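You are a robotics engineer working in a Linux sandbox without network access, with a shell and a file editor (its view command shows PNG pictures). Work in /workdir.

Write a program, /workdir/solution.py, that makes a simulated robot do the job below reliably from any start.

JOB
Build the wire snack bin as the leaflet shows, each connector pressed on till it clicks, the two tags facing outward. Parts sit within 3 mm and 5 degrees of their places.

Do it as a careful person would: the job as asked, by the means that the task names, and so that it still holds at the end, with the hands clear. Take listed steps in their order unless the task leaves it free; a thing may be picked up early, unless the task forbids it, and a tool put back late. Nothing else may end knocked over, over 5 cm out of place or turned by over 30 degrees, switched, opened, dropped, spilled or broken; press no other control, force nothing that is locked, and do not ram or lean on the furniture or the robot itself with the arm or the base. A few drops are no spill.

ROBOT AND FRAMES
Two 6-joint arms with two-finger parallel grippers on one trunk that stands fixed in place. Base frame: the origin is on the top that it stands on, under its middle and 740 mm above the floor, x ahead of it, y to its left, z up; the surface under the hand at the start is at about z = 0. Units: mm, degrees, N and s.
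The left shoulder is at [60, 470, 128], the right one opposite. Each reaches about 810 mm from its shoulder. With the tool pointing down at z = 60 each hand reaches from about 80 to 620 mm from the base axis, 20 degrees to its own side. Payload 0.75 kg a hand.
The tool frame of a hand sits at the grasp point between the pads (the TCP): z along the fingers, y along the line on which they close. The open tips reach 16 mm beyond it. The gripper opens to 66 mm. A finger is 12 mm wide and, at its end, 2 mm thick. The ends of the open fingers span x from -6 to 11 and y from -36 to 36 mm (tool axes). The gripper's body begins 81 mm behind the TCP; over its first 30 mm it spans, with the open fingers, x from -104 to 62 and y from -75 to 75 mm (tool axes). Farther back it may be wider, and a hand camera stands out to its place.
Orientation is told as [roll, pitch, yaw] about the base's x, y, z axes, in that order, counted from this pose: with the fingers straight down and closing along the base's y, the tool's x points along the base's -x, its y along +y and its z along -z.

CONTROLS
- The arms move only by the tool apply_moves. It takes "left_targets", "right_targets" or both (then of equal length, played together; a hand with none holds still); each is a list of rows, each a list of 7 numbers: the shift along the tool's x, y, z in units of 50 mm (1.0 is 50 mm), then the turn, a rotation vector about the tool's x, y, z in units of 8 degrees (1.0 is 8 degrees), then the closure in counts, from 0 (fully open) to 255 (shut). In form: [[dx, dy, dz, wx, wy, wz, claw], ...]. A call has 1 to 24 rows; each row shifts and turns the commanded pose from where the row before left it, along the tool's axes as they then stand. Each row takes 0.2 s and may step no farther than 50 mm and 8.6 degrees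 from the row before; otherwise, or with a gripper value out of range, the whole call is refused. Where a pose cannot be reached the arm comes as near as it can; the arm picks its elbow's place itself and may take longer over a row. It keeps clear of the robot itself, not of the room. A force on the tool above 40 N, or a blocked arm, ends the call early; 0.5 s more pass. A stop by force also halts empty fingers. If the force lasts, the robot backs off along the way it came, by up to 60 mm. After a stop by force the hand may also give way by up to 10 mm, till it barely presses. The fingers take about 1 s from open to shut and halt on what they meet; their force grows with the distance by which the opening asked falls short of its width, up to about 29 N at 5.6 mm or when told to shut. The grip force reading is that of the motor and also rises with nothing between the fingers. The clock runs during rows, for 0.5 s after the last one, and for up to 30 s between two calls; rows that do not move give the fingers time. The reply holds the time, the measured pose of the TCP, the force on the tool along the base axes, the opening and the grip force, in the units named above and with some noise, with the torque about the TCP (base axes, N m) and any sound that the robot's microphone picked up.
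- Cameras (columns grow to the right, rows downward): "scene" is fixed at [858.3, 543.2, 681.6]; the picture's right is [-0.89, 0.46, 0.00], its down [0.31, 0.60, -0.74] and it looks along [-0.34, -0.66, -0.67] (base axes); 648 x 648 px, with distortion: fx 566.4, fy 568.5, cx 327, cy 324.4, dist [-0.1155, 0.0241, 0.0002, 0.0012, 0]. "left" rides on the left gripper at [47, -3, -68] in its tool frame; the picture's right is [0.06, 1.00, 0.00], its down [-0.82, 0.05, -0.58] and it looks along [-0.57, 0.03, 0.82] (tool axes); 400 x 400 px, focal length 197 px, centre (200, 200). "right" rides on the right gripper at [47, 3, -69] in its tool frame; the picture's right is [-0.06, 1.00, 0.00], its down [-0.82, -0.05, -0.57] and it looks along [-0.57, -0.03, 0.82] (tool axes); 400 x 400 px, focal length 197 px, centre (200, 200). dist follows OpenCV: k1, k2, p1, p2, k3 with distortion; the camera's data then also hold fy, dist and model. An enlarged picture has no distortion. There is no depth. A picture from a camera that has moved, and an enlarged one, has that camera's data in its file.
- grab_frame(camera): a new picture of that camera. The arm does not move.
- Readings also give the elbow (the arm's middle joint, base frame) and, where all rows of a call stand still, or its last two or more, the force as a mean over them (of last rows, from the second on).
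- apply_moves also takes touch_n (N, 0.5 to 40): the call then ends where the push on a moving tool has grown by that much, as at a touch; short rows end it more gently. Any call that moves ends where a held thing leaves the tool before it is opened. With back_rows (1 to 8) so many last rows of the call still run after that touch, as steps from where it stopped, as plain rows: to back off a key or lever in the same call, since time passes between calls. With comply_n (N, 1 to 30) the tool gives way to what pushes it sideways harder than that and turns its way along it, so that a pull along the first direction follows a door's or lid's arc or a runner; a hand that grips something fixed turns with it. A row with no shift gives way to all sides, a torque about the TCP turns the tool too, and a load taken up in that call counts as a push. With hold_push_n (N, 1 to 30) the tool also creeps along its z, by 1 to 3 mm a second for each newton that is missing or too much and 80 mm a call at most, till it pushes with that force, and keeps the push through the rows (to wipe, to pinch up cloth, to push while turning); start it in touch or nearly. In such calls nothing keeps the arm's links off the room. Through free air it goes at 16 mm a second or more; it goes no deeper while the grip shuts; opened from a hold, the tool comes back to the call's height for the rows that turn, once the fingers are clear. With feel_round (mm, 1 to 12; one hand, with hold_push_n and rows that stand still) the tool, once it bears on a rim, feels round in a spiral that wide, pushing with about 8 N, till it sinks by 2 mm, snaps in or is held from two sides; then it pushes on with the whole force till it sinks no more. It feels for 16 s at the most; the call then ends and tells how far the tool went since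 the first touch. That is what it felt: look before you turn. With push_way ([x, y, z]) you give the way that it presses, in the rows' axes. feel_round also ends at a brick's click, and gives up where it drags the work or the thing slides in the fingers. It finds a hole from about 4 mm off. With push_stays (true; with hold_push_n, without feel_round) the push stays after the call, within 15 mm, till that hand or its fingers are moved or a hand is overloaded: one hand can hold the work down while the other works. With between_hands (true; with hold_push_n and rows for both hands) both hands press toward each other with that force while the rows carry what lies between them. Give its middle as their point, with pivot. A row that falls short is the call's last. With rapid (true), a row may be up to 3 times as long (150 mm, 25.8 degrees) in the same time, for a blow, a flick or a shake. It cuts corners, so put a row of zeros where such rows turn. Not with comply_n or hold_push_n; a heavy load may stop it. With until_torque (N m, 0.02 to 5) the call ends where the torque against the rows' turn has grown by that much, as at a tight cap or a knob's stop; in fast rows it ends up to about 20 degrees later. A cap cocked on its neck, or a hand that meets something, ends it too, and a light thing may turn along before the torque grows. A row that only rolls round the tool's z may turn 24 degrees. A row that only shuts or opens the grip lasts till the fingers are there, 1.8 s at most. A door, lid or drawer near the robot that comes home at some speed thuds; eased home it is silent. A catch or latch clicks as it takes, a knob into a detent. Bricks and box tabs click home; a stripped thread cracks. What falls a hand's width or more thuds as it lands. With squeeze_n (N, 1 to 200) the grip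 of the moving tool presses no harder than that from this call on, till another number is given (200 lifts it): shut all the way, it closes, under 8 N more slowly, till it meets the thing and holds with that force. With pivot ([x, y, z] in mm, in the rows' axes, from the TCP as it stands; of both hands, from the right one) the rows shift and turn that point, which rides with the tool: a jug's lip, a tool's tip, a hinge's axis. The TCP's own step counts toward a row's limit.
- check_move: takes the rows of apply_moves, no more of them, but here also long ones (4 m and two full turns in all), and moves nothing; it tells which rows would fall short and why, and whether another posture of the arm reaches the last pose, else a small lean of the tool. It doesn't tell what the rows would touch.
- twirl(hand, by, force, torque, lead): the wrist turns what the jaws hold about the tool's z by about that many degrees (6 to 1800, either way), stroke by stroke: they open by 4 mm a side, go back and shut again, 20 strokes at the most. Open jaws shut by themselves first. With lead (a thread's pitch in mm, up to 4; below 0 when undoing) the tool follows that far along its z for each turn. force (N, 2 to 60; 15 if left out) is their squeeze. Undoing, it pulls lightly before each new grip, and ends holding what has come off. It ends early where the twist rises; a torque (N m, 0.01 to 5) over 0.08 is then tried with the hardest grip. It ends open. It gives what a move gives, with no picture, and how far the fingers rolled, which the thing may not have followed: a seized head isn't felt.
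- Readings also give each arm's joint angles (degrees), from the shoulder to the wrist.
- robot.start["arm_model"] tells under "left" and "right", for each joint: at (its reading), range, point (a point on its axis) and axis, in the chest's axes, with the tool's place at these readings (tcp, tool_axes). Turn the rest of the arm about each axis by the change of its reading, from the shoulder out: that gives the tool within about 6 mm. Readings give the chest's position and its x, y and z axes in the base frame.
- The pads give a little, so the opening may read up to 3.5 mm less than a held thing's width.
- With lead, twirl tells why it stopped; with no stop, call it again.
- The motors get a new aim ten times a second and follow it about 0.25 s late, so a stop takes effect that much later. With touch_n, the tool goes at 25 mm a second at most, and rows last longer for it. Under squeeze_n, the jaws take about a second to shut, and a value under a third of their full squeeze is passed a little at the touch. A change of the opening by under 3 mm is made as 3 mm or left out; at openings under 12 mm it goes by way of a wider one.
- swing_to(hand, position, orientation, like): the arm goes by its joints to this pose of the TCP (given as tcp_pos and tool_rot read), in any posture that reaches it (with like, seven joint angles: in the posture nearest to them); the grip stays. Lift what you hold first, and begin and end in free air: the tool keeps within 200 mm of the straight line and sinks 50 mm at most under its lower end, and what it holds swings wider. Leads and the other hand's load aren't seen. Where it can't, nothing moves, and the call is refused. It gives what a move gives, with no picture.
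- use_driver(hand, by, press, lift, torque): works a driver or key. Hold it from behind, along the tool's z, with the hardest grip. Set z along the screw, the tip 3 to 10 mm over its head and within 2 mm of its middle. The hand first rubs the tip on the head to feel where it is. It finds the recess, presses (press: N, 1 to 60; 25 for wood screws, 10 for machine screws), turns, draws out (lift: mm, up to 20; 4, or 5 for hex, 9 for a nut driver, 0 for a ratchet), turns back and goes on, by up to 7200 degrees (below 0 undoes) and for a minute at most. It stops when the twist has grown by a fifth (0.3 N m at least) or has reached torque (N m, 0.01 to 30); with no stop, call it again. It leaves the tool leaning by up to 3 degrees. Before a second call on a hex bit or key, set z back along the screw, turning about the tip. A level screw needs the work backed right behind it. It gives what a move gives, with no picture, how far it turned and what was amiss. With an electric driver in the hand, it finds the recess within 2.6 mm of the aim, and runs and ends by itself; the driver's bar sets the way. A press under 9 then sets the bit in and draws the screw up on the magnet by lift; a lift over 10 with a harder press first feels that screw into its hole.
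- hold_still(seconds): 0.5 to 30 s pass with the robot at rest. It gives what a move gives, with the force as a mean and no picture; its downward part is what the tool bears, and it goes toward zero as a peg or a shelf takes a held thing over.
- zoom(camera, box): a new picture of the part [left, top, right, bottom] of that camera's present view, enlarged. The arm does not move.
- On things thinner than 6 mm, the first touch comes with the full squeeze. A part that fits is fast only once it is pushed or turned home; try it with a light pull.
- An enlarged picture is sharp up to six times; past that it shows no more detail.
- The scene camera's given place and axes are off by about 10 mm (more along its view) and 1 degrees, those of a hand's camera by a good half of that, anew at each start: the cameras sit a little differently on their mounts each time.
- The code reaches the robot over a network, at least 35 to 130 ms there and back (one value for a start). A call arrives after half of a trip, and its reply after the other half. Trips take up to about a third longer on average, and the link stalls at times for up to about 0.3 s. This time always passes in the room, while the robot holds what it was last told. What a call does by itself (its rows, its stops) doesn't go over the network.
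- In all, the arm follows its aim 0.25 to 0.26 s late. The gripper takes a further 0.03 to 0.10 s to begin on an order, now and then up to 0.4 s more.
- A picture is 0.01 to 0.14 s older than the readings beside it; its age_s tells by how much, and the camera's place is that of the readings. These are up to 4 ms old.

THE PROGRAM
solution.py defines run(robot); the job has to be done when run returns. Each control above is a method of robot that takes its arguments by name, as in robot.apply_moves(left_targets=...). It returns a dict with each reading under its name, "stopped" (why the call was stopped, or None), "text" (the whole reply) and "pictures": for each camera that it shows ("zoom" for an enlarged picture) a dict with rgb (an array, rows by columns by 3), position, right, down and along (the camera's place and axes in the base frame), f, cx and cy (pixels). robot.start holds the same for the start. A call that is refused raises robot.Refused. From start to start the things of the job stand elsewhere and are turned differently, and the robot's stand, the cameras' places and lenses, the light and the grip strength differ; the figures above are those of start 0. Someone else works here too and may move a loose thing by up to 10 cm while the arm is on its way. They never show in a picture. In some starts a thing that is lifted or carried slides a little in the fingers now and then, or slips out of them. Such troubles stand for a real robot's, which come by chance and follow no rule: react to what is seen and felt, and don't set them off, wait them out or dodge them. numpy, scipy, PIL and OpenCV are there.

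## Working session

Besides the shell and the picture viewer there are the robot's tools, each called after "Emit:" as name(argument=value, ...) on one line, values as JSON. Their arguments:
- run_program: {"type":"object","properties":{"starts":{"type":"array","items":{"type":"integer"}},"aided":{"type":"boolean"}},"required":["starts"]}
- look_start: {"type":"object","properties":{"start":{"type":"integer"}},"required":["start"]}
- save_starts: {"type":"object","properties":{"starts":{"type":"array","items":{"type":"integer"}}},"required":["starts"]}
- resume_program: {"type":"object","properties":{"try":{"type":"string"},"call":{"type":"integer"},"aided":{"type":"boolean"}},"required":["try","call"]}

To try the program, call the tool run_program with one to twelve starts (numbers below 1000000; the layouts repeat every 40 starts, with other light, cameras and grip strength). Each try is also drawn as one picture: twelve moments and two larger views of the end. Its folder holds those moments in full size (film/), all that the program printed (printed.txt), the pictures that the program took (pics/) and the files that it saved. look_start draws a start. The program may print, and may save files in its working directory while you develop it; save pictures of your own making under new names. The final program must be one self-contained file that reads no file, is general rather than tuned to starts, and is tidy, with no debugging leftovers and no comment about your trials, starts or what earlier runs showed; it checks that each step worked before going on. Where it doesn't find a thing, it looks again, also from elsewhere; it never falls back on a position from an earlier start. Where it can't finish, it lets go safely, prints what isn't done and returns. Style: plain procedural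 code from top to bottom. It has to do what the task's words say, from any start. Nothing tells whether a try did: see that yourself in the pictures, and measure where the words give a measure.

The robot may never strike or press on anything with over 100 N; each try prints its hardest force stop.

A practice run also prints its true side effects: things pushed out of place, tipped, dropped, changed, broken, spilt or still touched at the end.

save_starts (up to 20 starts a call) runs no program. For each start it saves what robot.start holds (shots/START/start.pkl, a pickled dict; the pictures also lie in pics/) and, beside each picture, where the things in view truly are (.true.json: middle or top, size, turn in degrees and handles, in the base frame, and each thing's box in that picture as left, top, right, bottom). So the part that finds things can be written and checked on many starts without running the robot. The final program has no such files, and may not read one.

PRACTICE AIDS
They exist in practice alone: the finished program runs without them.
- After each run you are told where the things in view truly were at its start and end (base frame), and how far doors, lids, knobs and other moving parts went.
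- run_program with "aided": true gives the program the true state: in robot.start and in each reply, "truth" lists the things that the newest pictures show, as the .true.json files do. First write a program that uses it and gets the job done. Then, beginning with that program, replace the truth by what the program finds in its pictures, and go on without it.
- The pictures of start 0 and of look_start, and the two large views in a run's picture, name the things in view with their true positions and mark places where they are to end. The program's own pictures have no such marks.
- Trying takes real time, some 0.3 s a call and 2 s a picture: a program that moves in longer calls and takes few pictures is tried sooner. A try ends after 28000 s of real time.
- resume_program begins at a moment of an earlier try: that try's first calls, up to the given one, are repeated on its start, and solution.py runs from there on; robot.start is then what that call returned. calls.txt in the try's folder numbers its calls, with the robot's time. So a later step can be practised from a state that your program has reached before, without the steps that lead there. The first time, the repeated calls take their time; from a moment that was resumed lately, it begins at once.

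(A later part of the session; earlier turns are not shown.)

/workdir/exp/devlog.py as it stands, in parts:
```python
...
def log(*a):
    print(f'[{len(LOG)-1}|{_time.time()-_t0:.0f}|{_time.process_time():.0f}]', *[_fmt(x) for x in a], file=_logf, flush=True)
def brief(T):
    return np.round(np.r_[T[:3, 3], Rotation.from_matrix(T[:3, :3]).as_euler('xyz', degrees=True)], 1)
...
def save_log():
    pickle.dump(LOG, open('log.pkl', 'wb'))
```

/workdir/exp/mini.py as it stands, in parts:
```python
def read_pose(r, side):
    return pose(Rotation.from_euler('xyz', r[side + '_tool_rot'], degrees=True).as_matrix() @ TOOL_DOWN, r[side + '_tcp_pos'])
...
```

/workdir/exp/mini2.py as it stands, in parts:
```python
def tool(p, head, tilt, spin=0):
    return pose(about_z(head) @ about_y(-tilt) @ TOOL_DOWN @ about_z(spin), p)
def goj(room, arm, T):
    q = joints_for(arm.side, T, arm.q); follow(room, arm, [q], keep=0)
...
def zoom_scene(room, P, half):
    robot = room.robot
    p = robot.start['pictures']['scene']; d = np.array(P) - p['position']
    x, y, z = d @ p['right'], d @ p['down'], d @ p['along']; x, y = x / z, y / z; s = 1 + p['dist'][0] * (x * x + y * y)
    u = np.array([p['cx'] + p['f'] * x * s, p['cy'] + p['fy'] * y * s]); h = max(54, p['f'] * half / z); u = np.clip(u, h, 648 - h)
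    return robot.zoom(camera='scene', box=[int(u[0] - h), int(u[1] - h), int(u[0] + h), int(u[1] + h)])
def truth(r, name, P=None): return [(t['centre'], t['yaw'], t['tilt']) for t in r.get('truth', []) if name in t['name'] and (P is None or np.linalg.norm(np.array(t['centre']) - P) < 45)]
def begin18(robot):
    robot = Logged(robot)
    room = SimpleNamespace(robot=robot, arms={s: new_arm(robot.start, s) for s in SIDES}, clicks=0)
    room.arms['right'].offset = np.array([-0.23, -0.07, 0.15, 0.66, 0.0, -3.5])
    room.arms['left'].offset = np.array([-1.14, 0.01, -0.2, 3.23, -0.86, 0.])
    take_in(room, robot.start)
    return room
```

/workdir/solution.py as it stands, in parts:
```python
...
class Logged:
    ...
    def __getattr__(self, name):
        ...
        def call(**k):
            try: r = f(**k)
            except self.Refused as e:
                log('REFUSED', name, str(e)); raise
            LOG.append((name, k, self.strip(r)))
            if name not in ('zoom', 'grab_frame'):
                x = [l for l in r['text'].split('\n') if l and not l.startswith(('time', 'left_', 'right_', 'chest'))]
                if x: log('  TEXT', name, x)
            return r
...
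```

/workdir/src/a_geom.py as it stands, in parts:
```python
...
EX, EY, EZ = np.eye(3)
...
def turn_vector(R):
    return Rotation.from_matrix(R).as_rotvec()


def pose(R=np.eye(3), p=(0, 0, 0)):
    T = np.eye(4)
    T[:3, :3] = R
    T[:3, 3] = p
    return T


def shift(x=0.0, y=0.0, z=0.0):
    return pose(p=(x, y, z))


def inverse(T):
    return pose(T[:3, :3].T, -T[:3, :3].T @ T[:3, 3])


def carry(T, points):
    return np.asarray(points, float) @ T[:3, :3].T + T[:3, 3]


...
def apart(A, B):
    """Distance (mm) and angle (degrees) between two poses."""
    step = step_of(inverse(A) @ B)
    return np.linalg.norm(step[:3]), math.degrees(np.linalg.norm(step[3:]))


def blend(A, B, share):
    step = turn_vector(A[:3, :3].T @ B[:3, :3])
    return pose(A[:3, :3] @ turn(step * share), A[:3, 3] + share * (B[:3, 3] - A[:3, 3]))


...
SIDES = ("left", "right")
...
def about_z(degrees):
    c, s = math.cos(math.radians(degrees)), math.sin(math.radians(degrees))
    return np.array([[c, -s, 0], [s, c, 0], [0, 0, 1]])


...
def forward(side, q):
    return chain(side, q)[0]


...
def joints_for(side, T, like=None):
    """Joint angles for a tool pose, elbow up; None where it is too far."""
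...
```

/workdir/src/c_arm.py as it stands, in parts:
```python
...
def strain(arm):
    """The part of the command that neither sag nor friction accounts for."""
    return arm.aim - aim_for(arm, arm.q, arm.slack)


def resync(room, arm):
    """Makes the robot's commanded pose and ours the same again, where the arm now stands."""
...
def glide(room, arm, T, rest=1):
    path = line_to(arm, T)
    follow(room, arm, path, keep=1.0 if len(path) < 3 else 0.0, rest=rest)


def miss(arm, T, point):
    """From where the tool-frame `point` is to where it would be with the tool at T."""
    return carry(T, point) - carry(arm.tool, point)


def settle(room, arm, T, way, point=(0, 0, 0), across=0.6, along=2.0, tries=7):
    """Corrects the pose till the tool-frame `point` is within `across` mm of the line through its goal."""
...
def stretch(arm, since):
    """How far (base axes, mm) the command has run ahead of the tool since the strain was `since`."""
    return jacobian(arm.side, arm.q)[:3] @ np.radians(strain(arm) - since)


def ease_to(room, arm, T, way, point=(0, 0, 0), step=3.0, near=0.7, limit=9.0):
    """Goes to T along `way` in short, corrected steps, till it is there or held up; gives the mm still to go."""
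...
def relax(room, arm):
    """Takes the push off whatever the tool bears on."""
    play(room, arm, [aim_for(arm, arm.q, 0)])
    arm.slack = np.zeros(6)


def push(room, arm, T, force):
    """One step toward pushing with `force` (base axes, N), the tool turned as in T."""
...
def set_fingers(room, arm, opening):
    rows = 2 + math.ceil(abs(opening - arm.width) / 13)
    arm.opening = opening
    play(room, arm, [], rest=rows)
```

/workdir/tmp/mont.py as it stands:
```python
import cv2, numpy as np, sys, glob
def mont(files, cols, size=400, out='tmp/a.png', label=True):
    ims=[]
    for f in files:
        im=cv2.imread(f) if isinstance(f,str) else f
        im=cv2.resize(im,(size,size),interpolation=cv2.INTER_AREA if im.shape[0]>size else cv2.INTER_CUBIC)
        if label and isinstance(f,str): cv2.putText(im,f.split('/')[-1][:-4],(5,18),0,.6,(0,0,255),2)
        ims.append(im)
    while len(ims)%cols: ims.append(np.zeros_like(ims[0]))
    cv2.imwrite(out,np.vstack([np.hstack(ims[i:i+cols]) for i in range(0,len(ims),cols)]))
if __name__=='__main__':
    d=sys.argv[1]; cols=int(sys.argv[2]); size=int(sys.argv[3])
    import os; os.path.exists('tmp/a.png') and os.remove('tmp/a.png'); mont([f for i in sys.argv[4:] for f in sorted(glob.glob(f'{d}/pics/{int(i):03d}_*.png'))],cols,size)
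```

Emit:
run_program(starts=[18], aided=true)

```text
start 18: the program crashed; ended at 85 s after 64 calls; force stops 0; side effects: wire grid6 is still touched; picture: runs/011_start18/film.png
truly, at the start (base frame, mm): wire bin floor middle [515.0, -6.0, 10.0], turned -113.0 degrees; wire grid middle [598.0, -281.0, 67.0], turned 87.0 degrees; wire grid middle [561.0, -279.0, 67.0], turned 87.0 degrees; wire grid middle [524.0, -277.0, 67.0], turned 87.0 degrees; wire grid middle [487.0, -274.0, 67.0], turned 87.0 degrees; wire grid middle [450.0, -272.0, 67.0], turned 87.0 degrees; wire grid middle [413.0, -270.0, 67.0], turned 87.0 degrees; wire grid middle [376.0, -268.0, 67.0], turned 87.0 degrees; sweet tag middle [375.0, 355.0, 36.0], turned 90.0 degrees; salty tag middle [375.0, 265.0, 36.0], turned 90.0 degrees; slotted connector middle [581.0, 234.0, 19.0], turned -106.0 degrees; slotted connector middle [575.0, 350.0, 19.0], turned 115.0 degrees; slotted connector middle [505.0, 270.0, 19.0], turned 140.0 degrees; slotted connector middle [505.0, 350.0, 19.0], turned 165.0 degrees; slotted connector middle [435.0, 270.0, 19.0], turned -170.0 degrees; slotted connector middle [435.0, 350.0, 19.0], turned -145.0 degrees
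truly, at the end (base frame, mm): wire bin floor middle [514.0, -7.0, 10.0], turned -114.0 degrees; wire grid middle [598.0, -281.0, 67.0], turned 87.0 degrees; wire grid middle [561.0, -279.0, 67.0], turned 87.0 degrees; wire grid middle [524.0, -277.0, 67.0], turned 87.0 degrees; wire grid middle [487.0, -274.0, 67.0], turned 87.0 degrees; wire grid middle [450.0, -272.0, 67.0], turned 87.0 degrees; wire grid middle [412.0, -273.0, 229.0], turned 87.0 degrees; wire grid middle [432.0, -40.0, 63.0], turned 66.0 degrees; sweet tag middle [375.0, 355.0, 36.0], turned 90.0 degrees; salty tag middle [375.0, 265.0, 36.0], turned 90.0 degrees; slotted connector middle [581.0, 234.0, 19.0], turned -106.0 degrees; slotted connector middle [575.0, 350.0, 19.0], turned 115.0 degrees; slotted connector middle [505.0, 270.0, 19.0], turned 140.0 degrees; slotted connector middle [505.0, 350.0, 19.0], turned 165.0 degrees; slotted connector middle [435.0, 270.0, 19.0], turned -170.0 degrees; slotted connector middle [435.0, 350.0, 19.0], turned -145.0 degrees
Traceback (most recent call last):
  File "solution.py", line 404, in run
    goj(room, R, shift(z=150) @ H); glide(room, R, shift(z=24) @ H); settle(room, R, shift(z=24) @ H, -EZ, low)
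    ~~~^^^^^^^^^^^^^^^^^^^^^^^^^^^
  File "solution.py", line 364, in goj
    q = joints_for(arm.side, T, arm.q); follow(room, arm, [q], keep=0)
                                        ~~~~~~^^^^^^^^^^^^^^^^^^^^^^^^
  File "solution.py", line 249, in follow
    way = q - last
          ~~^~~~~~
TypeError: unsupported operand type(s) for -: 'NoneType' and 'float'
```

```bash
cd /workdir; cat runs/011_start18/log.txt; ls runs/011_start18/pics/*.png
```

```text
[2|2|0]   TEXT apply_moves ["left joints allow a turn about the tool's z of: [220.0, -120.0]"]
[4|4|0]   TEXT apply_moves ["right joints allow a turn about the tool's z of: [120.0, -220.0]"]
[5|7|0]   TEXT apply_moves ["left joints allow a turn about the tool's z of: [90.0, -250.0]"]
[6|10|0]   TEXT apply_moves ["right joints allow a turn about the tool's z of: [240.0, -100.0]"]
[7|11|0]   TEXT apply_moves ["right joints allow a turn about the tool's z of: [250.0, -90.0]"]
[8|12|0]   TEXT apply_moves ["right joints allow a turn about the tool's z of: [250.0, -90.0]"]
[9|13|0]   TEXT apply_moves ["right joints allow a turn about the tool's z of: [250.0, -90.0]"]
[10|14|0]   TEXT apply_moves ["right joints allow a turn about the tool's z of: [250.0, -90.0]"]
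[11|14|0]   TEXT apply_moves ["right joints allow a turn about the tool's z of: [250.0, -90.0]"]
[12|15|0]   TEXT apply_moves ["right joints allow a turn about the tool's z of: [250.0, -90.0]"]
[13|16|0]   TEXT apply_moves ["right joints allow a turn about the tool's z of: [250.0, -90.0]"]
[13|16|0] ease -0.4 [-0.3, 0.2, 0.4]
[14|19|0]   TEXT apply_moves ["right joints allow a turn about the tool's z of: [250.0, -90.0]"]
[14|19|0] grip 0.8 [-0.0, 0.3, 2.1]
[15|20|0]   TEXT apply_moves ["right joints allow a turn about the tool's z of: [250.0, -90.0]"]
[16|21|0]   TEXT apply_moves ["right joints allow a turn about the tool's z of: [250.0, -90.0]"]
[17|23|0]   TEXT apply_moves ["right joints allow a turn about the tool's z of: [250.0, -90.0]"]
[18|25|0]   TEXT apply_moves ["right joints allow a turn about the tool's z of: [250.0, -90.0]"]
[19|26|0]   TEXT apply_moves ["right joints allow a turn about the tool's z of: [250.0, -90.0]"]
[20|29|0]   TEXT apply_moves ["right joints allow a turn about the tool's z of: [240.0, -110.0]"]
[21|32|0]   TEXT apply_moves ["right joints allow a turn about the tool's z of: [190.0, -150.0]"]
[22|35|0]   TEXT apply_moves ["right joints allow a turn about the tool's z of: [190.0, -150.0]"]
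[23|36|0]   TEXT apply_moves ["right joints allow a turn about the tool's z of: [200.0, -150.0]"]
[24|37|0] hover [0.0, 0.1, -23.2] [[[433.0, -39.0, 86.0], 66.0, 0]] [431.6, -39.3, 62.0]
[25|38|0]   TEXT apply_moves ["right joints allow a turn about the tool's z of: [200.0, -150.0]"]
[25|38|0] down [-0.5, 1.1, -19.5] 0.55 [-0.3, 0.3, -0.1] [-0.1, 0.1, 0.6] [1.0, 0.9, 0.4, -1.0, -0.3, -0.9]
[26|40|0]   TEXT apply_moves ["right joints allow a turn about the tool's z of: [190.0, -150.0]"]
[26|40|0] down [0.7, 0.8, -17.2] 0.67 [-0.1, 0.6, -0.6] [-0.6, -0.5, 0.3] [0.9, 0.9, 1.0, 1.0, -1.0, 0.5]
[27|41|0]   TEXT apply_moves ["right joints allow a turn about the tool's z of: [200.0, -150.0]"]
[27|41|0] down [-0.5, 0.2, -14.6] 0.22 [-0.8, 0.5, -2.4] [0.1, 0.6, 0.8] [0.4, 0.8, 1.0, 1.0, -1.0, -0.6]
[28|43|0]   TEXT apply_moves ["right joints allow a turn about the tool's z of: [200.0, -150.0]"]
[28|43|0] down [1.1, 0.1, -10.0] 0.7 [1.0, -0.2, -0.9] [2.7, 2.8, 0.2] [1.0, -0.6, 1.0, 1.0, -1.0, -0.9]
[29|45|0]   TEXT apply_moves ["right joints allow a turn about the tool's z of: [200.0, -150.0]"]
[29|45|0] down [-1.5, 1.1, -7.1] 0.46 [0.2, 1.1, 1.9] [1.4, 0.6, 0.7] [1.0, 0.8, 1.0, -0.5, -1.0, 0.5]
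[30|47|0]   TEXT apply_moves ["right joints allow a turn about the tool's z of: [200.0, -150.0]"]
[30|47|0] down [0.3, 2.2, -5.2] 0.36 [-0.3, 1.9, 0.6] [-2.4, -2.5, -0.5] [1.0, 1.0, -0.9, 1.0, -1.0, -1.0]
[31|49|0]   TEXT apply_moves ["right joints allow a turn about the tool's z of: [200.0, -150.0]"]
[31|49|0] down [0.8, 1.3, -2.3] 0.51 [-0.2, 3.3, 0.7] [-1.3, -2.2, 0.0] [0.4, 0.9, 1.0, 1.0, -1.0, -1.0]
[32|51|0]   TEXT apply_moves ["right joints allow a turn about the tool's z of: [200.0, -150.0]"]
[32|51|0] down [-0.7, -4.0, -1.6] 0.55 [-1.2, 0.6, -3.1] [-0.0, -0.5, 0.8] [-1.0, 0.7, 1.0, 1.0, -1.0, -1.0]
[33|52|0]   TEXT apply_moves ["right joints allow a turn about the tool's z of: [200.0, -150.0]"]
[33|52|0] down [-1.1, -2.8, -1.2] 0.33 [-2.2, -1.5, -7.1] [2.0, 2.2, -0.3] [-1.0, -0.8, 1.0, -1.0, -1.0, 1.0]
[34|54|0]   TEXT apply_moves ["right joints allow a turn about the tool's z of: [200.0, -150.0]"]
[34|54|0] down [0.2, -1.0, 0.2] 0.39 [-1.5, -2.1, -5.8] [3.8, 4.3, 1.8] [-1.0, -0.7, 1.0, -1.0, -1.0, 1.0]
[35|56|0]   TEXT apply_moves ["right joints allow a turn about the tool's z of: [200.0, -150.0]"]
[35|56|0] down [0.1, -0.8, 0.3] 0.39 [-1.1, -2.7, -5.1] [1.6, 2.2, 3.9] [-1.0, 0.8, -1.0, -1.0, 1.0, 1.0]
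[36|58|0]   TEXT apply_moves ["right joints allow a turn about the tool's z of: [200.0, -150.0]"]
[36|58|0] down [0.7, 0.2, 0.4] 0.19 [-0.6, -2.4, -5.3] [-0.9, 0.1, 3.8] [-1.0, 1.0, -1.0, -1.0, 0.8, -0.2]
[37|60|0]   TEXT apply_moves ["right joints allow a turn about the tool's z of: [200.0, -150.0]"]
[37|60|0] down [-0.5, 0.8, 0.3] 0.27 [-0.5, -2.5, -6.1] [-2.6, -2.4, 4.0] [0.1, 1.0, -1.0, -1.0, -0.3, -1.0]
[38|62|0]   TEXT apply_moves ["right joints allow a turn about the tool's z of: [200.0, -150.0]"]
[38|62|0] down [-2.0, 1.6, 0.4] 0.32 [-1.3, -1.6, -6.7] [-1.6, -1.0, 5.4] [1.0, 1.0, -1.0, 1.0, -0.5, -1.0]
[40|65|0]   TEXT apply_moves ["right joints allow a turn about the tool's z of: [200.0, -150.0]"]
[40|65|0] push 8 [0.4, 1.1, 0.5] 0.23 [-1.7, -1.0, 7.1] 0
[41|66|0]   TEXT apply_moves ["right joints allow a turn about the tool's z of: [200.0, -150.0]"]
[41|66|0] push 12 [1.6, 0.4, 1.2] 0.48 [2.1, 1.9, 12.6] 0
[42|68|0]   TEXT apply_moves ["right joints allow a turn about the tool's z of: [200.0, -150.0]"]
[42|68|0] push 16 [1.7, 0.4, 1.5] 0.41 [-0.3, -0.4, 16.7] 0
[43|71|0]   TEXT apply_moves ["right joints allow a turn about the tool's z of: [200.0, -150.0]"]
[43|71|0] push 20 [0.5, 0.1, 1.6] 0.13 [1.4, 1.2, 22.6] 0
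[44|73|0]   TEXT apply_moves ["right joints allow a turn about the tool's z of: [200.0, -150.0]"]
[44|73|0] push 20 [0.4, 0.1, 1.6] 0.12 [0.2, 0.0, 18.0] 0
[45|74|0]   TEXT apply_moves ["right joints allow a turn about the tool's z of: [200.0, -150.0]"]
[46|77|0]   TEXT apply_moves ["right joints allow a turn about the tool's z of: [200.0, -150.0]"]
[47|79|0]   TEXT apply_moves ["right joints allow a turn about the tool's z of: [190.0, -150.0]"]
[48|81|0]   TEXT apply_moves ["right joints allow a turn about the tool's z of: [190.0, -150.0]"]
[49|81|0] [[[432.0, -40.0, 63.0], 66.0, 0]] [[[514.0, -7.0, 10.0], -114.0, 0]]
[50|83|0]   TEXT apply_moves ["right joints allow a turn about the tool's z of: [250.0, -100.0]"]
[51|85|0]   TEXT apply_moves ["right joints allow a turn about the tool's z of: [260.0, -80.0]"]
[52|86|0]   TEXT apply_moves ["right joints allow a turn about the tool's z of: [260.0, -80.0]"]
[53|87|0]   TEXT apply_moves ["right joints allow a turn about the tool's z of: [260.0, -80.0]"]
[54|87|0]   TEXT apply_moves ["right joints allow a turn about the tool's z of: [260.0, -80.0]"]
[55|88|0]   TEXT apply_moves ["right joints allow a turn about the tool's z of: [270.0, -80.0]"]
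[56|89|0]   TEXT apply_moves ["right joints allow a turn about the tool's z of: [270.0, -80.0]"]
[57|90|0]   TEXT apply_moves ["right joints allow a turn about the tool's z of: [270.0, -70.0]"]
[57|90|0] ease -0.25 [0.3, -0.4, 0.2]
[58|93|0]   TEXT apply_moves ["right joints allow a turn about the tool's z of: [270.0, -70.0]"]
[58|93|0] grip 1.5 [0.3, -0.4, 0.7]
[59|95|0]   TEXT apply_moves ["right joints allow a turn about the tool's z of: [270.0, -80.0]"]
[60|97|0]   TEXT apply_moves ["right joints allow a turn about the tool's z of: [270.0, -80.0]"]
[61|99|0]   TEXT apply_moves ["right joints allow a turn about the tool's z of: [260.0, -80.0]"]
[62|101|1]   TEXT apply_moves ["right joints allow a turn about the tool's z of: [260.0, -80.0]"]
[63|102|1]   TEXT apply_moves ["right joints allow a turn about the tool's z of: [260.0, -80.0]"]
[64|105|1]   TEXT apply_moves ["right joints allow a turn about the tool's z of: [250.0, -100.0]"]
runs/011_start18/pics/000_left.png
runs/011_start18/pics/000_right.png
runs/011_start18/pics/000_scene.png
runs/011_start18/pics/029_zoom.png
runs/011_start18/pics/047_zoom.png
runs/011_start18/pics/059_zoom.png
```

```bash
cd /workdir; sed -i "s/if l and not l.startswith(('time', 'left_', 'right_', 'chest'))/if l and not l.startswith(('time', 'left_', 'right_', 'chest', 'left joints allow', 'right joints allow'))/" exp/devlog.py
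cat > tmp/k4.py <<'EOF'
import pickle,sys,glob
exec(open('src/a_geom.py').read()); exec(open('exp/mini.py').read())
np.set_printoptions(precision=2,suppress=True,linewidth=150)
def series(run,s,sel):
    L=[l[2] for l in pickle.load(open(run+'/log.pkl','rb')) if 'cmds' in l[2]]; part=sel(L)
    c=np.array([joints_for(s,r['cmds'][s]) for r in part]); q=np.array([joints_for(s,read_pose(r,s)) for r in part])
    e=np.array([np.r_[read_pose(r,s)[:3,3]-r['cmds'][s][:3,3],np.degrees(turn_vector(read_pose(r,s)[:3,:3]@r['cmds'][s][:3,:3].T))] for r in part])
    return q-c,e,c
def vario(S,name):
    print(name,'step',np.abs(np.diff(S[0][2],axis=0)).mean(0), 'tcp step',np.linalg.norm(forward('left',S[0][2][1])[:3,3]-forward('left',S[0][2][0])[:3,3]).round(2))
    for k in(1,2,4,8):
        d=[x[0][k:]-x[0][:-k] for x in S if len(x[0])>k]; e=[x[1][k:]-x[1][:-k] for x in S if len(x[0])>k]
        if d: print('  lag',k,np.sqrt((np.vstack(d)**2).mean(0)),np.sqrt((np.vstack(e)**2).mean(0)))
    print(np.corrcoef(np.vstack([np.diff(x[0],axis=0) for x in S]).T)[[1,2]])
for tag in('tiny','ramp','rep'): vario([series('runs/010_start18',s,lambda L:[r for r in L if r['a']==tag][(4 if tag=='ramp' else 0):]) for s in SIDES],tag)
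vario([series(r,s,lambda L:L[o+a:o+b]) for r in('runs/009_start18','runs/009_start5') for s in SIDES for o in(0,30) for a,b in((1,14),(21,28))],'steps')
EOF
python3 tmp/k4.py
```

```text
tiny step [0.01 0.02 0.01 0.01 0.01 0.01] tcp step 0.27
  lag 1 [0.02 0.03 0.06 0.05 0.05 0.05] [0.12 0.1  0.3  0.04 0.04 0.03]
  lag 2 [0.02 0.04 0.07 0.06 0.06 0.06] [0.13 0.12 0.31 0.05 0.05 0.04]
  lag 4 [0.02 0.04 0.1  0.06 0.08 0.07] [0.22 0.13 0.61 0.07 0.08 0.05]
  lag 8 [0.02 0.07 0.19 0.05 0.14 0.08] [0.4  0.19 1.18 0.1  0.14 0.06]
[[ 0.04  1.   -0.57  0.21  0.56 -0.02]
 [ 0.43 -0.57  1.   -0.19 -0.87  0.22]]
ramp step [0.02 0.05 0.03 0.02 0.02 0.02] tcp step 0.8
  lag 1 [0.04 0.07 0.07 0.09 0.1  0.13] [0.33 0.26 0.71 0.08 0.14 0.1 ]
  lag 2 [0.06 0.08 0.09 0.12 0.12 0.18] [0.42 0.35 0.83 0.11 0.16 0.13]
  lag 4 [0.08 0.08 0.11 0.14 0.13 0.21] [0.56 0.45 0.91 0.12 0.16 0.16]
  lag 8 [0.1  0.11 0.12 0.18 0.16 0.26] [0.61 0.62 1.03 0.14 0.19 0.19]
[[ 0.17  1.   -0.44  0.19  0.79  0.23]
 [ 0.07 -0.44  1.   -0.24 -0.61  0.19]]
rep step [0. 0. 0. 0. 0. 0.] tcp step 0.0
  lag 1 [0.13 0.29 0.49 0.25 0.31 0.31] [1.34 1.02 1.74 0.15 0.24 0.18]
  lag 2 [0.18 0.28 0.48 0.19 0.26 0.35] [1.61 1.16 1.36 0.16 0.2  0.19]
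  lag 4 [0.16 0.35 0.6  0.23 0.33 0.34] [1.51 1.2  1.55 0.15 0.23 0.16]
  lag 8 [0.17 0.34 0.56 0.21 0.19 0.36] [1.48 1.64 1.84 0.15 0.25 0.19]
[[-0.25  1.   -0.78  0.41  0.47 -0.06]
 [ 0.05 -0.78  1.   -0.07 -0.75 -0.29]]
steps step [0.13 0.3  0.17 0.13 0.13 0.13] tcp step 4.4
  lag 1 [0.1  0.18 0.16 0.16 0.21 0.19] [0.68 0.63 1.58 0.18 0.3  0.13]
  lag 2 [0.11 0.18 0.21 0.17 0.23 0.21] [0.81 0.73 1.51 0.19 0.28 0.14]
  lag 4 [0.12 0.2  0.24 0.17 0.24 0.22] [1.   0.9  1.65 0.21 0.31 0.16]
  lag 8 [0.13 0.23 0.31 0.17 0.26 0.24] [1.43 0.99 1.24 0.17 0.3  0.15]
[[ 0.03  1.   -0.38  0.03  0.8   0.14]
 [-0.09 -0.38  1.    0.26 -0.45 -0.23]]
```

```bash
cd /workdir; cat >> exp/mini2.py <<'EOF'
def resume18(robot, openings):
    st = robot.start
    if 'left' not in st.get('pictures', {}):
        st['pictures'] = {c: robot.grab_frame(camera=c)['pictures'][c] for c in ('left', 'right', 'scene')}
    room = begin18(robot)
    for s, o in openings.items(): room.arms[s].opening = o
    for a in room.arms.values(): resync(room, a)
    return room
def down(room, A, H, low, n=14, step=2.5):
    free = strain(A)
    for i in range(n):
        left = -miss(A, H, low)[2]
        glide(room, A, shift(z=max(left - step, -1)) @ H, rest=2); log('down', miss(A, H, low), apart(A.tool, H)[1], stretch(A, free)[2], A.force)
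        if np.linalg.norm(stretch(A, free)) > 8 or -miss(A, H, low)[2] < 0.3: break
EOF
cat > exp/e7.py <<'EOF'

def run(robot):
    room = resume18(robot, {'right': 0}); L, R = room.arms['left'], room.arms['right']
    try:
        B = pose(about_z(-113.6), [513.9, -7.2, 0])
        G = tool([413, -270, 122.3], 87, 40)
        grip = inverse(G) @ pose(about_z(87), [413, -270, 123]); low = carry(grip, [0, 0, -114])
        W = carry(B, [-62.5, -62.5, 119]); H = pose(about_z(66.4), W) @ inverse(grip)
        goj(room, L, tool([400, 330, 260], -30, 0))
        goj(room, R, shift(x=60, y=-20, z=70) @ tool([413, -270, 190], 87, 40)); goj(room, R, shift(x=40, y=-100, z=60) @ H)
        glide(room, R, shift(z=40) @ H); glide(room, R, shift(z=20) @ H); settle(room, R, shift(z=20) @ H, -EZ, low)
        down(room, R, H, low)
        relax(room, R); set_fingers(room, R, 22); glide(room, R, R.tool @ shift(z=-50)); glide(room, R, shift(z=40) @ R.tool); goj(room, R, tool([400, -300, 260], 30, 0))
        r = zoom_scene(room, W - [0, 0, 50], 170); log(truth(r, 'grid')[-2:], truth(r, 'floor'))
        C = pose(about_z(140), [505, 270, 19]); G = tool([505, 270, 20], 5, 30) @ shift(z=-10); L.opening = 52
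        goj(room, L, shift(z=120) @ G); glide(room, L, shift(z=30) @ G); settle(room, L, shift(z=30) @ G, -EZ)
        log('ease', ease_to(room, L, G, -EZ, step=8), miss(L, G, np.zeros(3)))
        set_fingers(room, L, 0); log('grip', L.width, miss(L, G, np.zeros(3))); grip = inverse(L.tool) @ C
        room.robot.grab_frame(camera='left')
        glide(room, L, shift(z=170) @ G); room.robot.grab_frame(camera='left'); r = zoom_scene(room, carry(L.tool, grip[:3, 3]), 60); log(brief(L.tool @ grip), truth(r, 'connector', carry(L.tool, grip[:3, 3])))
        W = carry(B, [0, -62.5, 116]); H = pose(about_z(66.4), W) @ inverse(grip); low = grip[:3, 3]
        goj(room, L, shift(z=60) @ H); glide(room, L, shift(z=20) @ H); settle(room, L, shift(z=20) @ H, -EZ, low)
        r = zoom_scene(room, W, 60); log(brief(L.tool @ grip), truth(r, 'connector', W))
        down(room, L, H, low, step=2)
        r = zoom_scene(room, W, 60); log(brief(L.tool @ grip), truth(r, 'connector', W))
        for f in (8, 12, 16, 20, 24, 28, 32):
            push(room, L, H, -f * EZ); log('push', f, miss(L, H, low), apart(L.tool, H)[1], L.force, room.clicks)
            if room.clicks: break
        r = zoom_scene(room, W, 60); log(brief(L.tool @ grip), truth(r, 'connector', W))
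        relax(room, L); set_fingers(room, L, 50); glide(room, L, shift(z=50) @ L.tool)
        r = zoom_scene(room, W, 60); log(truth(r, 'connector', W))
    finally:
        save_log()
EOF
cat src/a_geom.py src/c_arm.py exp/devlog.py exp/mini2.py exp/e7.py > solution.py; tail -3 runs/011_start18/calls.txt | cut -c1-200
```

```text
62 81.4 s apply_moves
63 82.4 s apply_moves
64 84.7 s apply_moves
```

Emit:
resume_program(try="011_start18", call=64, aided=true)

```text
start 18: the program ran to its end; ended at 171 s after 75 calls; force stops 0; side effects: none; picture: runs/012_start18/film.png
truly, at the start (base frame, mm): wire bin floor middle [515.0, -6.0, 10.0], turned -113.0 degrees; wire grid middle [598.0, -281.0, 67.0], turned 87.0 degrees; wire grid middle [561.0, -279.0, 67.0], turned 87.0 degrees; wire grid middle [524.0, -277.0, 67.0], turned 87.0 degrees; wire grid middle [487.0, -274.0, 67.0], turned 87.0 degrees; wire grid middle [450.0, -272.0, 67.0], turned 87.0 degrees; wire grid middle [413.0, -270.0, 67.0], turned 87.0 degrees; wire grid middle [376.0, -268.0, 67.0], turned 87.0 degrees; sweet tag middle [375.0, 355.0, 36.0], turned 90.0 degrees; salty tag middle [375.0, 265.0, 36.0], turned 90.0 degrees; slotted connector middle [581.0, 234.0, 19.0], turned -106.0 degrees; slotted connector middle [575.0, 350.0, 19.0], turned 115.0 degrees; slotted connector middle [505.0, 270.0, 19.0], turned 140.0 degrees; slotted connector middle [505.0, 350.0, 19.0], turned 165.0 degrees; slotted connector middle [435.0, 270.0, 19.0], turned -170.0 degrees; slotted connector middle [435.0, 350.0, 19.0], turned -145.0 degrees
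truly, at the end (base frame, mm): wire bin floor middle [514.0, -8.0, 10.0], turned -114.0 degrees; wire grid middle [598.0, -281.0, 67.0], turned 87.0 degrees; wire grid middle [561.0, -279.0, 67.0], turned 87.0 degrees; wire grid middle [524.0, -277.0, 67.0], turned 87.0 degrees; wire grid middle [487.0, -274.0, 67.0], turned 87.0 degrees; wire grid middle [450.0, -272.0, 67.0], turned 87.0 degrees; wire grid middle [482.0, 75.0, 63.0], turned 66.0 degrees; wire grid middle [432.0, -40.0, 63.0], turned 66.0 degrees; sweet tag middle [375.0, 354.0, 36.0], turned 90.0 degrees; salty tag middle [375.0, 264.0, 36.0], turned 90.0 degrees; slotted connector middle [581.0, 233.0, 19.0], turned -106.0 degrees; slotted connector middle [575.0, 349.0, 19.0], turned 115.0 degrees; slotted connector middle [457.0, 17.0, 117.0], turned 66.0 degrees; slotted connector middle [505.0, 349.0, 19.0], turned 165.0 degrees; slotted connector middle [435.0, 269.0, 19.0], turned -170.0 degrees; slotted connector middle [435.0, 349.0, 19.0], turned -145.0 degrees
```

```bash
cd /workdir; d=$(ls -d runs/* | tail -1); cat $d/log.txt; ls $d/pics/*.png
```

```text
[14|134|0] down [-1.7, -1.5, -21.5] 0.48 -3.64 [1.2, 0.8, -0.5]
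[15|135|0] down [-0.7, -0.4, -18.7] 0.17 -2.76 [3.3, 3.2, -0.4]
[16|137|1] down [0.2, 0.4, -16.9] 0.16 -4.64 [3.3, 3.9, 0.4]
[17|138|1] down [0.3, 0.4, -16.9] 0.16 -7.81 [3.2, 3.5, 0.3]
[18|140|1] down [0.4, 0.2, -9.5] 0.23 -2.84 [4.8, 5.3, 0.6]
[19|142|1] down [0.1, -0.5, -8.0] 0.47 -2.91 [3.9, 4.4, 0.1]
[20|144|1] down [0.2, 0.2, -4.2] 0.36 -0.87 [0.9, 1.5, 0.7]
[21|146|1] down [-0.0, 0.5, 1.3] 0.37 -0.91 [-0.9, -1.0, 1.4]
[27|158|1] [[[482.0, 75.0, 63.0], 66.0, 0], [[432.0, -40.0, 63.0], 66.0, 0]] [[[514.0, -8.0, 10.0], -114.0, 0]]
[36|167|1] ease -0.84 [0.8, 0.8, 0.8]
[37|171|1] grip 34.8 [0.4, -1.2, 0.9]
[41|178|1] [504.0, 268.8, 191.2, -0.1, 0.2, 140.1] [[[504.0, 273.0, 191.0], 140.0, 0]]
[48|190|1] [456.5, 17.3, 137.7, -0.2, -0.1, 66.7] [[[455.0, 16.0, 138.0], 67.0, 0]]
[49|191|1] down [0.7, 0.7, -18.9] 0.23 -0.46 [-1.4, 1.3, 0.1]
[50|193|1] down [0.1, -0.5, -17.7] 0.27 -1.31 [1.4, -1.4, 0.3]
[51|194|1] down [-0.3, -0.7, -14.7] 0.17 -0.25 [1.2, -1.6, 0.5]
[52|196|1] down [-0.2, -0.0, -12.2] 0.2 1.16 [0.2, -0.1, 1.0]
[53|197|1] down [-0.5, 0.2, -11.1] 0.29 0.07 [0.2, -0.2, 0.7]
[54|199|1] down [0.3, -0.3, -8.5] 0.14 -0.51 [-0.0, 0.3, 1.4]
[55|202|1] down [-0.1, -0.2, -7.1] 0.18 -1.45 [0.7, 0.0, 1.7]
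[56|204|1] down [-0.2, -0.2, -5.8] 0.14 -1.99 [-0.5, 1.5, 2.9]
[57|206|1] down [-1.1, -0.1, -5.8] 0.31 -4.0 [0.2, 0.8, 3.8]
[58|208|1] down [-2.3, 0.7, -5.9] 0.68 -6.05 [1.7, -0.3, 7.9]
[59|210|1] down [-1.6, 0.4, -5.8] 0.6 -7.65 [2.4, -0.5, 10.3]
[60|211|1] [458.2, 17.4, 121.8, -0.3, 0.5, 66.5] [[[457.0, 16.0, 122.0], 67.0, 1]]
[61|213|1] push 8 [-1.2, 0.2, -6.0] 0.28 [-1.3, 1.5, 3.6] 0
[62|215|1] push 12 [-1.1, 0.2, -5.7] 0.16 [1.0, -0.8, 10.6] 0
[63|218|1] push 16 [-1.2, 0.2, -5.5] 0.34 [-0.2, -0.2, 16.0] 0
[64|220|1] push 20 [-1.0, 0.1, -5.4] 0.41 [1.4, -1.9, 21.6] 0
[65|222|1] push 24 [-1.9, 0.4, -5.6] 0.61 [2.0, -1.6, 24.2] 0
[66|228|1] push 28 [-1.9, 0.4, -5.6] 0.63 [-0.6, 0.1, 25.7] 0
[67|230|1] push 32 [-0.7, 0.0, -5.6] 0.54 [-1.7, 1.3, 31.7] 0
[68|231|1] [457.3, 17.8, 121.6, -0.0, -0.3, 66.0] [[[456.0, 17.0, 122.0], 66.0, 0]]
[72|238|1] [[[457.0, 17.0, 117.0], 66.0, 0]]
runs/012_start18/pics/080_left.png
runs/012_start18/pics/081_right.png
runs/012_start18/pics/082_scene.png
runs/012_start18/pics/115_zoom.png
runs/012_start18/pics/127_left.png
runs/012_start18/pics/130_left.png
runs/012_start18/pics/131_zoom.png
runs/012_start18/pics/139_zoom.png
runs/012_start18/pics/152_zoom.png
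runs/012_start18/pics/161_zoom.png
runs/012_start18/pics/166_zoom.png
```

```bash
cd /workdir; python3 tmp/mont.py runs/012_start18 3 420 127 130 139 152 161 166
```

```text
(no output)
```

View /workdir/tmp/a.png

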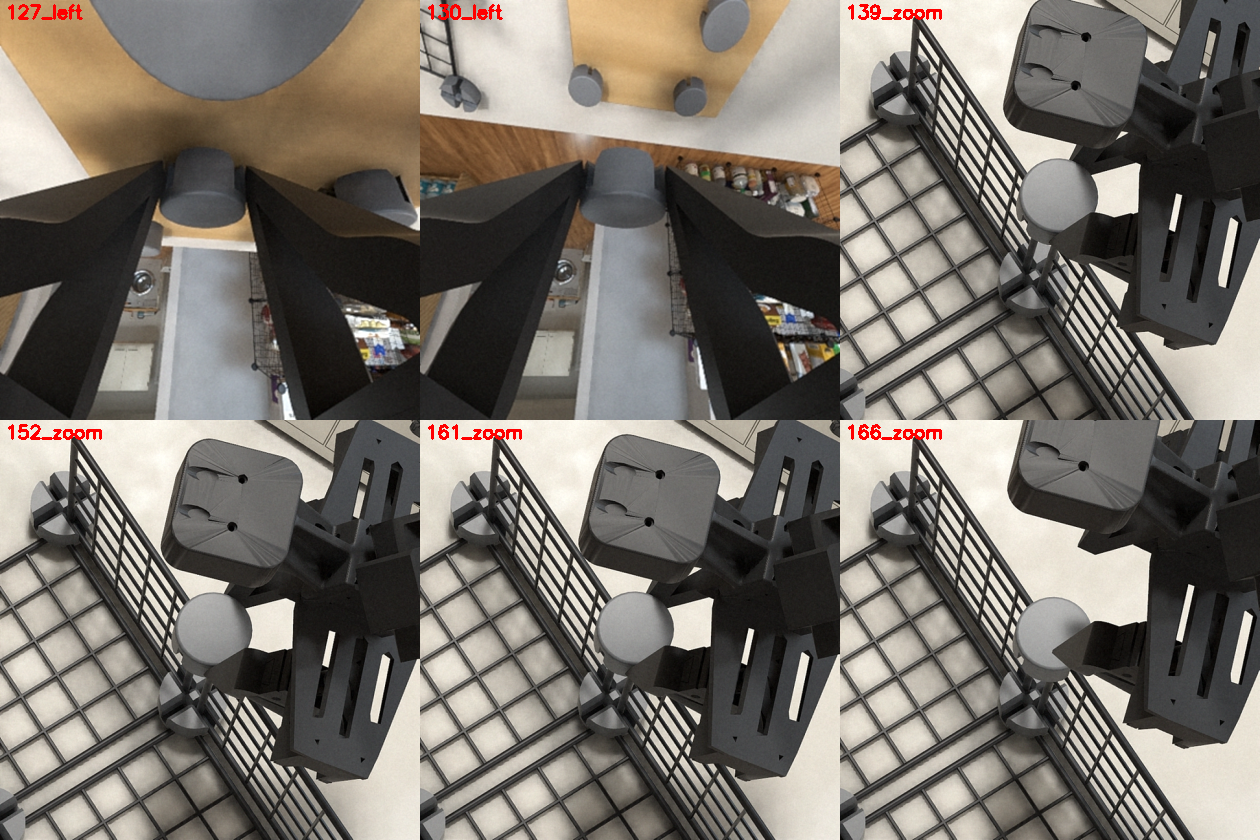

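```bash
cd /workdir; cat > exp/e8.py <<'EOF'

def run(robot):
    room = resume18(robot, {'left': 50, 'right': 22}); L, R = room.arms['left'], room.arms['right']
    try:
        B = pose(about_z(-113.6), [513.9, -7.6, 0])
        W = carry(B, [0, -62.5, 127]); tip = np.array([6., 0, 16])
        H = tool(W, -50, 30) @ shift(*-tip)
        set_fingers(room, L, 0); glide(room, L, shift(z=15) @ H); settle(room, L, shift(z=8) @ H, -EZ, tip)
        down(room, L, shift(z=-5) @ H, tip, step=2.5)
        zoom_scene(room, W, 60)
        for f in (8, 10, 12, 14, 16, 18, 20, 23, 26, 29, 32, 35):
            push(room, L, H, -f * EZ); log('push', f, miss(L, H, tip), apart(L.tool, H)[1], L.force, room.clicks)
            if room.clicks: break
        r = zoom_scene(room, W, 60); log(truth(r, 'connector', W))
        relax(room, L); glide(room, L, shift(z=60) @ L.tool)
        r = zoom_scene(room, W, 60); log(truth(r, 'connector', W))
        # tag
        C = pose(about_z(90), [375, 264, 36]); G = tool([375, 264, 51], -90, 40) @ shift(z=-8); L.opening = 26
        goj(room, L, shift(z=150) @ G); glide(room, L, shift(z=30) @ G); settle(room, L, shift(z=25) @ G, -EZ)
        log('ease', ease_to(room, L, G, -EZ, step=8), miss(L, G, np.zeros(3)))
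        set_fingers(room, L, 0); log('grip', L.width, miss(L, G, np.zeros(3))); grip = inverse(L.tool) @ C; low = grip[:3, 3]
        ease_to(room, L, shift(z=32) @ L.tool, EZ, step=8); glide(room, L, shift(z=170) @ G); room.robot.grab_frame(camera='left')
        r = zoom_scene(room, carry(L.tool, low), 50); log(brief(L.tool @ grip), truth(r, 'tag', carry(L.tool, low)))
        W = carry(B, [-62.5, -62.5, 121 + 11 - 21]); H = pose(about_z(66.4), W) @ inverse(grip)
        goj(room, L, shift(z=55, y=40) @ H); glide(room, L, shift(z=36) @ H); settle(room, L, shift(z=36) @ H, -EZ, low)
        r = zoom_scene(room, W, 60); log(brief(L.tool @ grip), truth(r, 'tag', W + [0, 0, 30]))
        down(room, L, shift(z=-4) @ H, low, n=22, step=3)
        r = zoom_scene(room, W, 60); log(brief(L.tool @ grip), truth(r, 'tag', W))
        relax(room, L); set_fingers(room, L, 26); glide(room, L, L.tool @ shift(z=-60))
        r = zoom_scene(room, W, 60); log(truth(r, 'tag', W))
        goj(room, L, tool([400, 330, 260], -30, 0))
        # slide the floor by a bare foot
        foot = pose(p=[125, 62.5, 0]); F = B @ foot; G = tool(carry(F, [0, 0, 11]), 21.4, 25) @ shift(z=-10); R.opening = 52; log(brief(G))
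        goj(room, R, shift(z=200) @ G); glide(room, R, shift(z=30) @ G); settle(room, R, shift(z=30) @ G, -EZ)
        log('ease', ease_to(room, R, G, -EZ, step=8), miss(R, G, np.zeros(3)))
        set_fingers(room, R, 0); log('grip', R.width); grip = inverse(R.tool) @ B
        B2 = pose(about_z(-75), [450, 40, 0])
        for k in range(1, 11):
            glide(room, R, blend(B, B2, k / 10) @ inverse(grip)); log('slide', brief(R.tool @ grip), R.force)
        relax(room, R); set_fingers(room, R, 52); glide(room, R, shift(z=60) @ R.tool)
        r = zoom_scene(room, B2[:3, 3], 200); log(truth(r, 'floor'))
    finally:
        save_log()
EOF
cat src/a_geom.py src/c_arm.py exp/devlog.py exp/mini2.py exp/e8.py > solution.py; tail -3 runs/012_start18/calls.txt | cut -c1-200
```

```text
137 169.7 s apply_moves
138 171.1 s apply_moves
139 171.2 s zoom
```

Emit:
resume_program(try="012_start18", call=138, aided=true)

```text
start 18: the program ran to its end; ended at 291 s after 104 calls; force stops 0; side effects: none; picture: runs/013_start18/film.png
truly, at the start (base frame, mm): wire bin floor middle [515.0, -6.0, 10.0], turned -113.0 degrees; wire grid middle [598.0, -281.0, 67.0], turned 87.0 degrees; wire grid middle [561.0, -279.0, 67.0], turned 87.0 degrees; wire grid middle [524.0, -277.0, 67.0], turned 87.0 degrees; wire grid middle [487.0, -274.0, 67.0], turned 87.0 degrees; wire grid middle [450.0, -272.0, 67.0], turned 87.0 degrees; wire grid middle [413.0, -270.0, 67.0], turned 87.0 degrees; wire grid middle [376.0, -268.0, 67.0], turned 87.0 degrees; sweet tag middle [375.0, 355.0, 36.0], turned 90.0 degrees; salty tag middle [375.0, 265.0, 36.0], turned 90.0 degrees; slotted connector middle [581.0, 234.0, 19.0], turned -106.0 degrees; slotted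 connector middle [575.0, 350.0, 19.0], turned 115.0 degrees; slotted connector middle [505.0, 270.0, 19.0], turned 140.0 degrees; slotted connector middle [505.0, 350.0, 19.0], turned 165.0 degrees; slotted connector middle [435.0, 270.0, 19.0], turned -170.0 degrees; slotted connector middle [435.0, 350.0, 19.0], turned -145.0 degrees
truly, at the end (base frame, mm): wire bin floor middle [527.0, 18.0, 15.0], turned -115.0 degrees; wire grid middle [682.0, -168.0, 67.0], turned 108.0 degrees; wire grid middle [647.0, -180.0, 67.0], turned 107.0 degrees; wire grid middle [607.0, -186.0, 78.0], turned 103.0 degrees; wire grid middle [577.0, -201.0, 67.0], turned 107.0 degrees; wire grid middle [541.0, -212.0, 67.0], turned 107.0 degrees; wire grid middle [494.0, 102.0, 64.0], turned 65.0 degrees; wire grid middle [441.0, -11.0, 64.0], turned 65.0 degrees; sweet tag middle [370.0, 355.0, 36.0], turned 89.0 degrees; salty tag middle [410.0, 145.0, 5.0], turned 76.0 degrees; slotted connector middle [575.0, 232.0, 19.0], turned -106.0 degrees; slotted connector middle [570.0, 348.0, 19.0], turned 114.0 degrees; slotted connector middle [465.0, 47.0, 117.0], turned 65.0 degrees; slotted connector middle [500.0, 348.0, 19.0], turned 164.0 degrees; slotted connector middle [430.0, 269.0, 19.0], turned -170.0 degrees; slotted connector middle [430.0, 349.0, 19.0], turned -146.0 degrees
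```

```bash
cd /workdir; d=$(ls -d runs/* | tail -1); cat $d/log.txt; ls $d/pics/*.png | xargs -n1 basename | tr '\n' ' '
```

```text
[11|131|0] down [-0.3, 0.9, -12.0] 0.29 -2.04 [3.6, -4.4, 0.5]
[12|132|0] down [-0.0, 0.8, -10.5] 0.32 -2.52 [2.3, -2.9, 0.5]
[13|133|0] down [0.4, -0.0, -6.5] 0.31 0.52 [0.6, -0.5, 3.3]
[14|135|0] down [-0.0, 0.5, -6.6] 0.42 -1.51 [-0.9, 0.7, 3.0]
[15|137|0] down [-0.1, 0.6, -6.5] 0.51 -3.23 [-3.6, 3.7, 3.3]
[16|139|0] down [-0.1, 0.5, -6.3] 0.35 -5.02 [-1.4, 1.2, 5.9]
[17|141|0] down [-0.1, 0.5, -6.2] 0.37 -7.39 [-1.3, 1.0, 7.7]
[18|143|0] down [-0.1, 0.6, -6.1] 0.21 -10.26 [-2.5, 2.7, 9.1]
[20|147|0] push 8 [0.1, 0.2, -1.1] 0.11 [-1.5, 1.6, 8.8] 0
[21|149|0] push 10 [0.5, 0.1, -0.8] 0.3 [-0.5, -0.4, 10.1] 0
[22|151|0] push 12 [0.4, -0.0, -0.7] 0.3 [0.6, -0.3, 12.9] 0
[23|153|0] push 14 [0.4, 0.1, -0.6] 0.3 [0.4, -1.4, 15.1] 0
[24|155|0] push 16 [0.6, -0.0, -0.5] 0.22 [1.2, -0.9, 15.9] 0
[25|156|0] push 18 [0.5, -0.1, -0.5] 0.24 [0.9, -1.4, 18.1] 0
[26|158|1] push 20 [0.4, -0.0, -0.4] 0.23 [-0.5, 1.0, 18.2] 0
[27|161|1]   TEXT apply_moves ['heard: snap']
[27|161|1] push 23 [1.0, -0.2, 0.5] 0.18 [0.3, -0.3, 23.9] 0
[28|163|1] push 26 [1.0, -0.3, 0.5] 0.12 [1.0, -0.6, 26.7] 0
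[29|165|1] push 29 [0.8, -0.2, 0.5] 0.06 [0.3, -0.4, 30.5] 0
[30|167|1] push 32 [0.9, -0.2, 0.5] 0.1 [-1.2, 1.5, 30.9] 0
[31|169|1] push 35 [0.9, -0.4, 0.5] 0.16 [1.4, -2.1, 37.4] 0
[32|170|1] [[[456.0, 18.0, 116.0], 66.0, 3]]
[35|176|1] [[[457.0, 17.0, 116.0], 66.0, 0]]
[43|185|1] ease -1.71 [0.7, -0.2, 1.7]
[44|188|1] grip 10.0 [0.8, -0.4, 1.4]
[52|199|1] [373.6, 262.8, 207.0, -0.4, 0.0, 89.4] [[[369.0, 264.0, 207.0], 89.0, 1]]
[62|214|1] [481.9, 74.3, 146.7, 0.1, -0.2, 66.2] [[[477.0, 76.0, 148.0], 66.0, 0]]
[63|216|1] down [-0.7, -0.2, -33.7] 0.2 2.84 [6.1, -3.7, 1.3]
[64|218|1] down [-0.4, -0.5, -33.6] 0.44 -0.01 [6.0, -3.6, 2.3]
[65|220|1] down [-0.6, -0.4, -33.7] 0.49 0.85 [-0.7, 0.9, 4.5]
[66|222|1] down [-0.4, -0.4, -33.7] 0.38 -1.93 [-3.3, 2.5, 5.1]
[67|224|1] down [-0.9, -0.3, -33.7] 0.17 -6.66 [-4.0, 3.8, 7.9]
[68|227|1] down [-0.7, -0.3, -33.7] 0.56 -7.24 [3.8, -1.1, 8.1]
[69|229|1] down [-0.8, -0.1, -33.7] 0.31 -8.42 [-2.8, 2.5, 10.2]
[70|230|1] [482.4, 74.7, 140.7, -0.3, 0.1, 66.4] [[[477.0, 76.0, 142.0], 66.0, 0]]
[74|238|1] []
[75|240|1] [517.2, -148.7, 20.1, -180.0, 25.0, -158.6]
[86|260|1] ease 33.22 [-3.3, -0.7, -33.2]
[87|265|1] grip 0.0
[88|267|1] slide [514.1, -4.8, 3.2, -1.0, 0.6, -113.0] [-8.9, -6.9, 27.3]
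[89|269|1] slide [505.0, 0.8, 2.0, -0.4, 0.5, -107.0] [-9.8, -7.7, 27.0]
[90|271|1] slide [497.7, 6.0, -0.1, -0.1, 0.1, -102.4] [-9.6, -8.1, 26.2]
[91|273|1] slide [491.8, 10.5, -0.1, -0.1, 0.1, -99.0] [-9.3, -8.9, 25.5]
[92|275|1] slide [482.4, 15.9, 0.1, -0.0, 0.2, -94.5] [-8.0, -7.1, 24.4]
[93|278|1] slide [475.2, 21.9, 0.6, -0.2, 0.3, -90.3] [-9.2, -9.5, 23.9]
[94|281|1] slide [471.4, 24.2, -1.1, -0.0, -0.1, -86.9] [-7.6, -8.2, 22.4]
[95|284|1] slide [466.2, 28.4, -0.6, 0.1, 0.1, -83.4] [-8.2, -8.7, 22.6]
[96|287|1] slide [458.3, 32.9, -0.4, -0.2, -0.0, -79.0] [-8.1, -8.9, 21.8]
[97|290|1] slide [413.6, 57.9, -21.1, -2.5, -0.3, -71.3] [-1.2, 1.1, -1.4]
[101|300|1] [[[527.0, 18.0, 15.0], -115.0, 4]]
167_left.png 168_right.png 169_scene.png 190_zoom.png 204_zoom.png 207_zoom.png 225_left.png 226_zoom.png 237_zoom.png 246_zoom.png 250_zoom.png 279_zoom.png 
```

```bash
cd /workdir; python3 tmp/mont.py runs/013_start18 4 340 190 204 207 225 226 237 246 279
```

```text
(no output)
```

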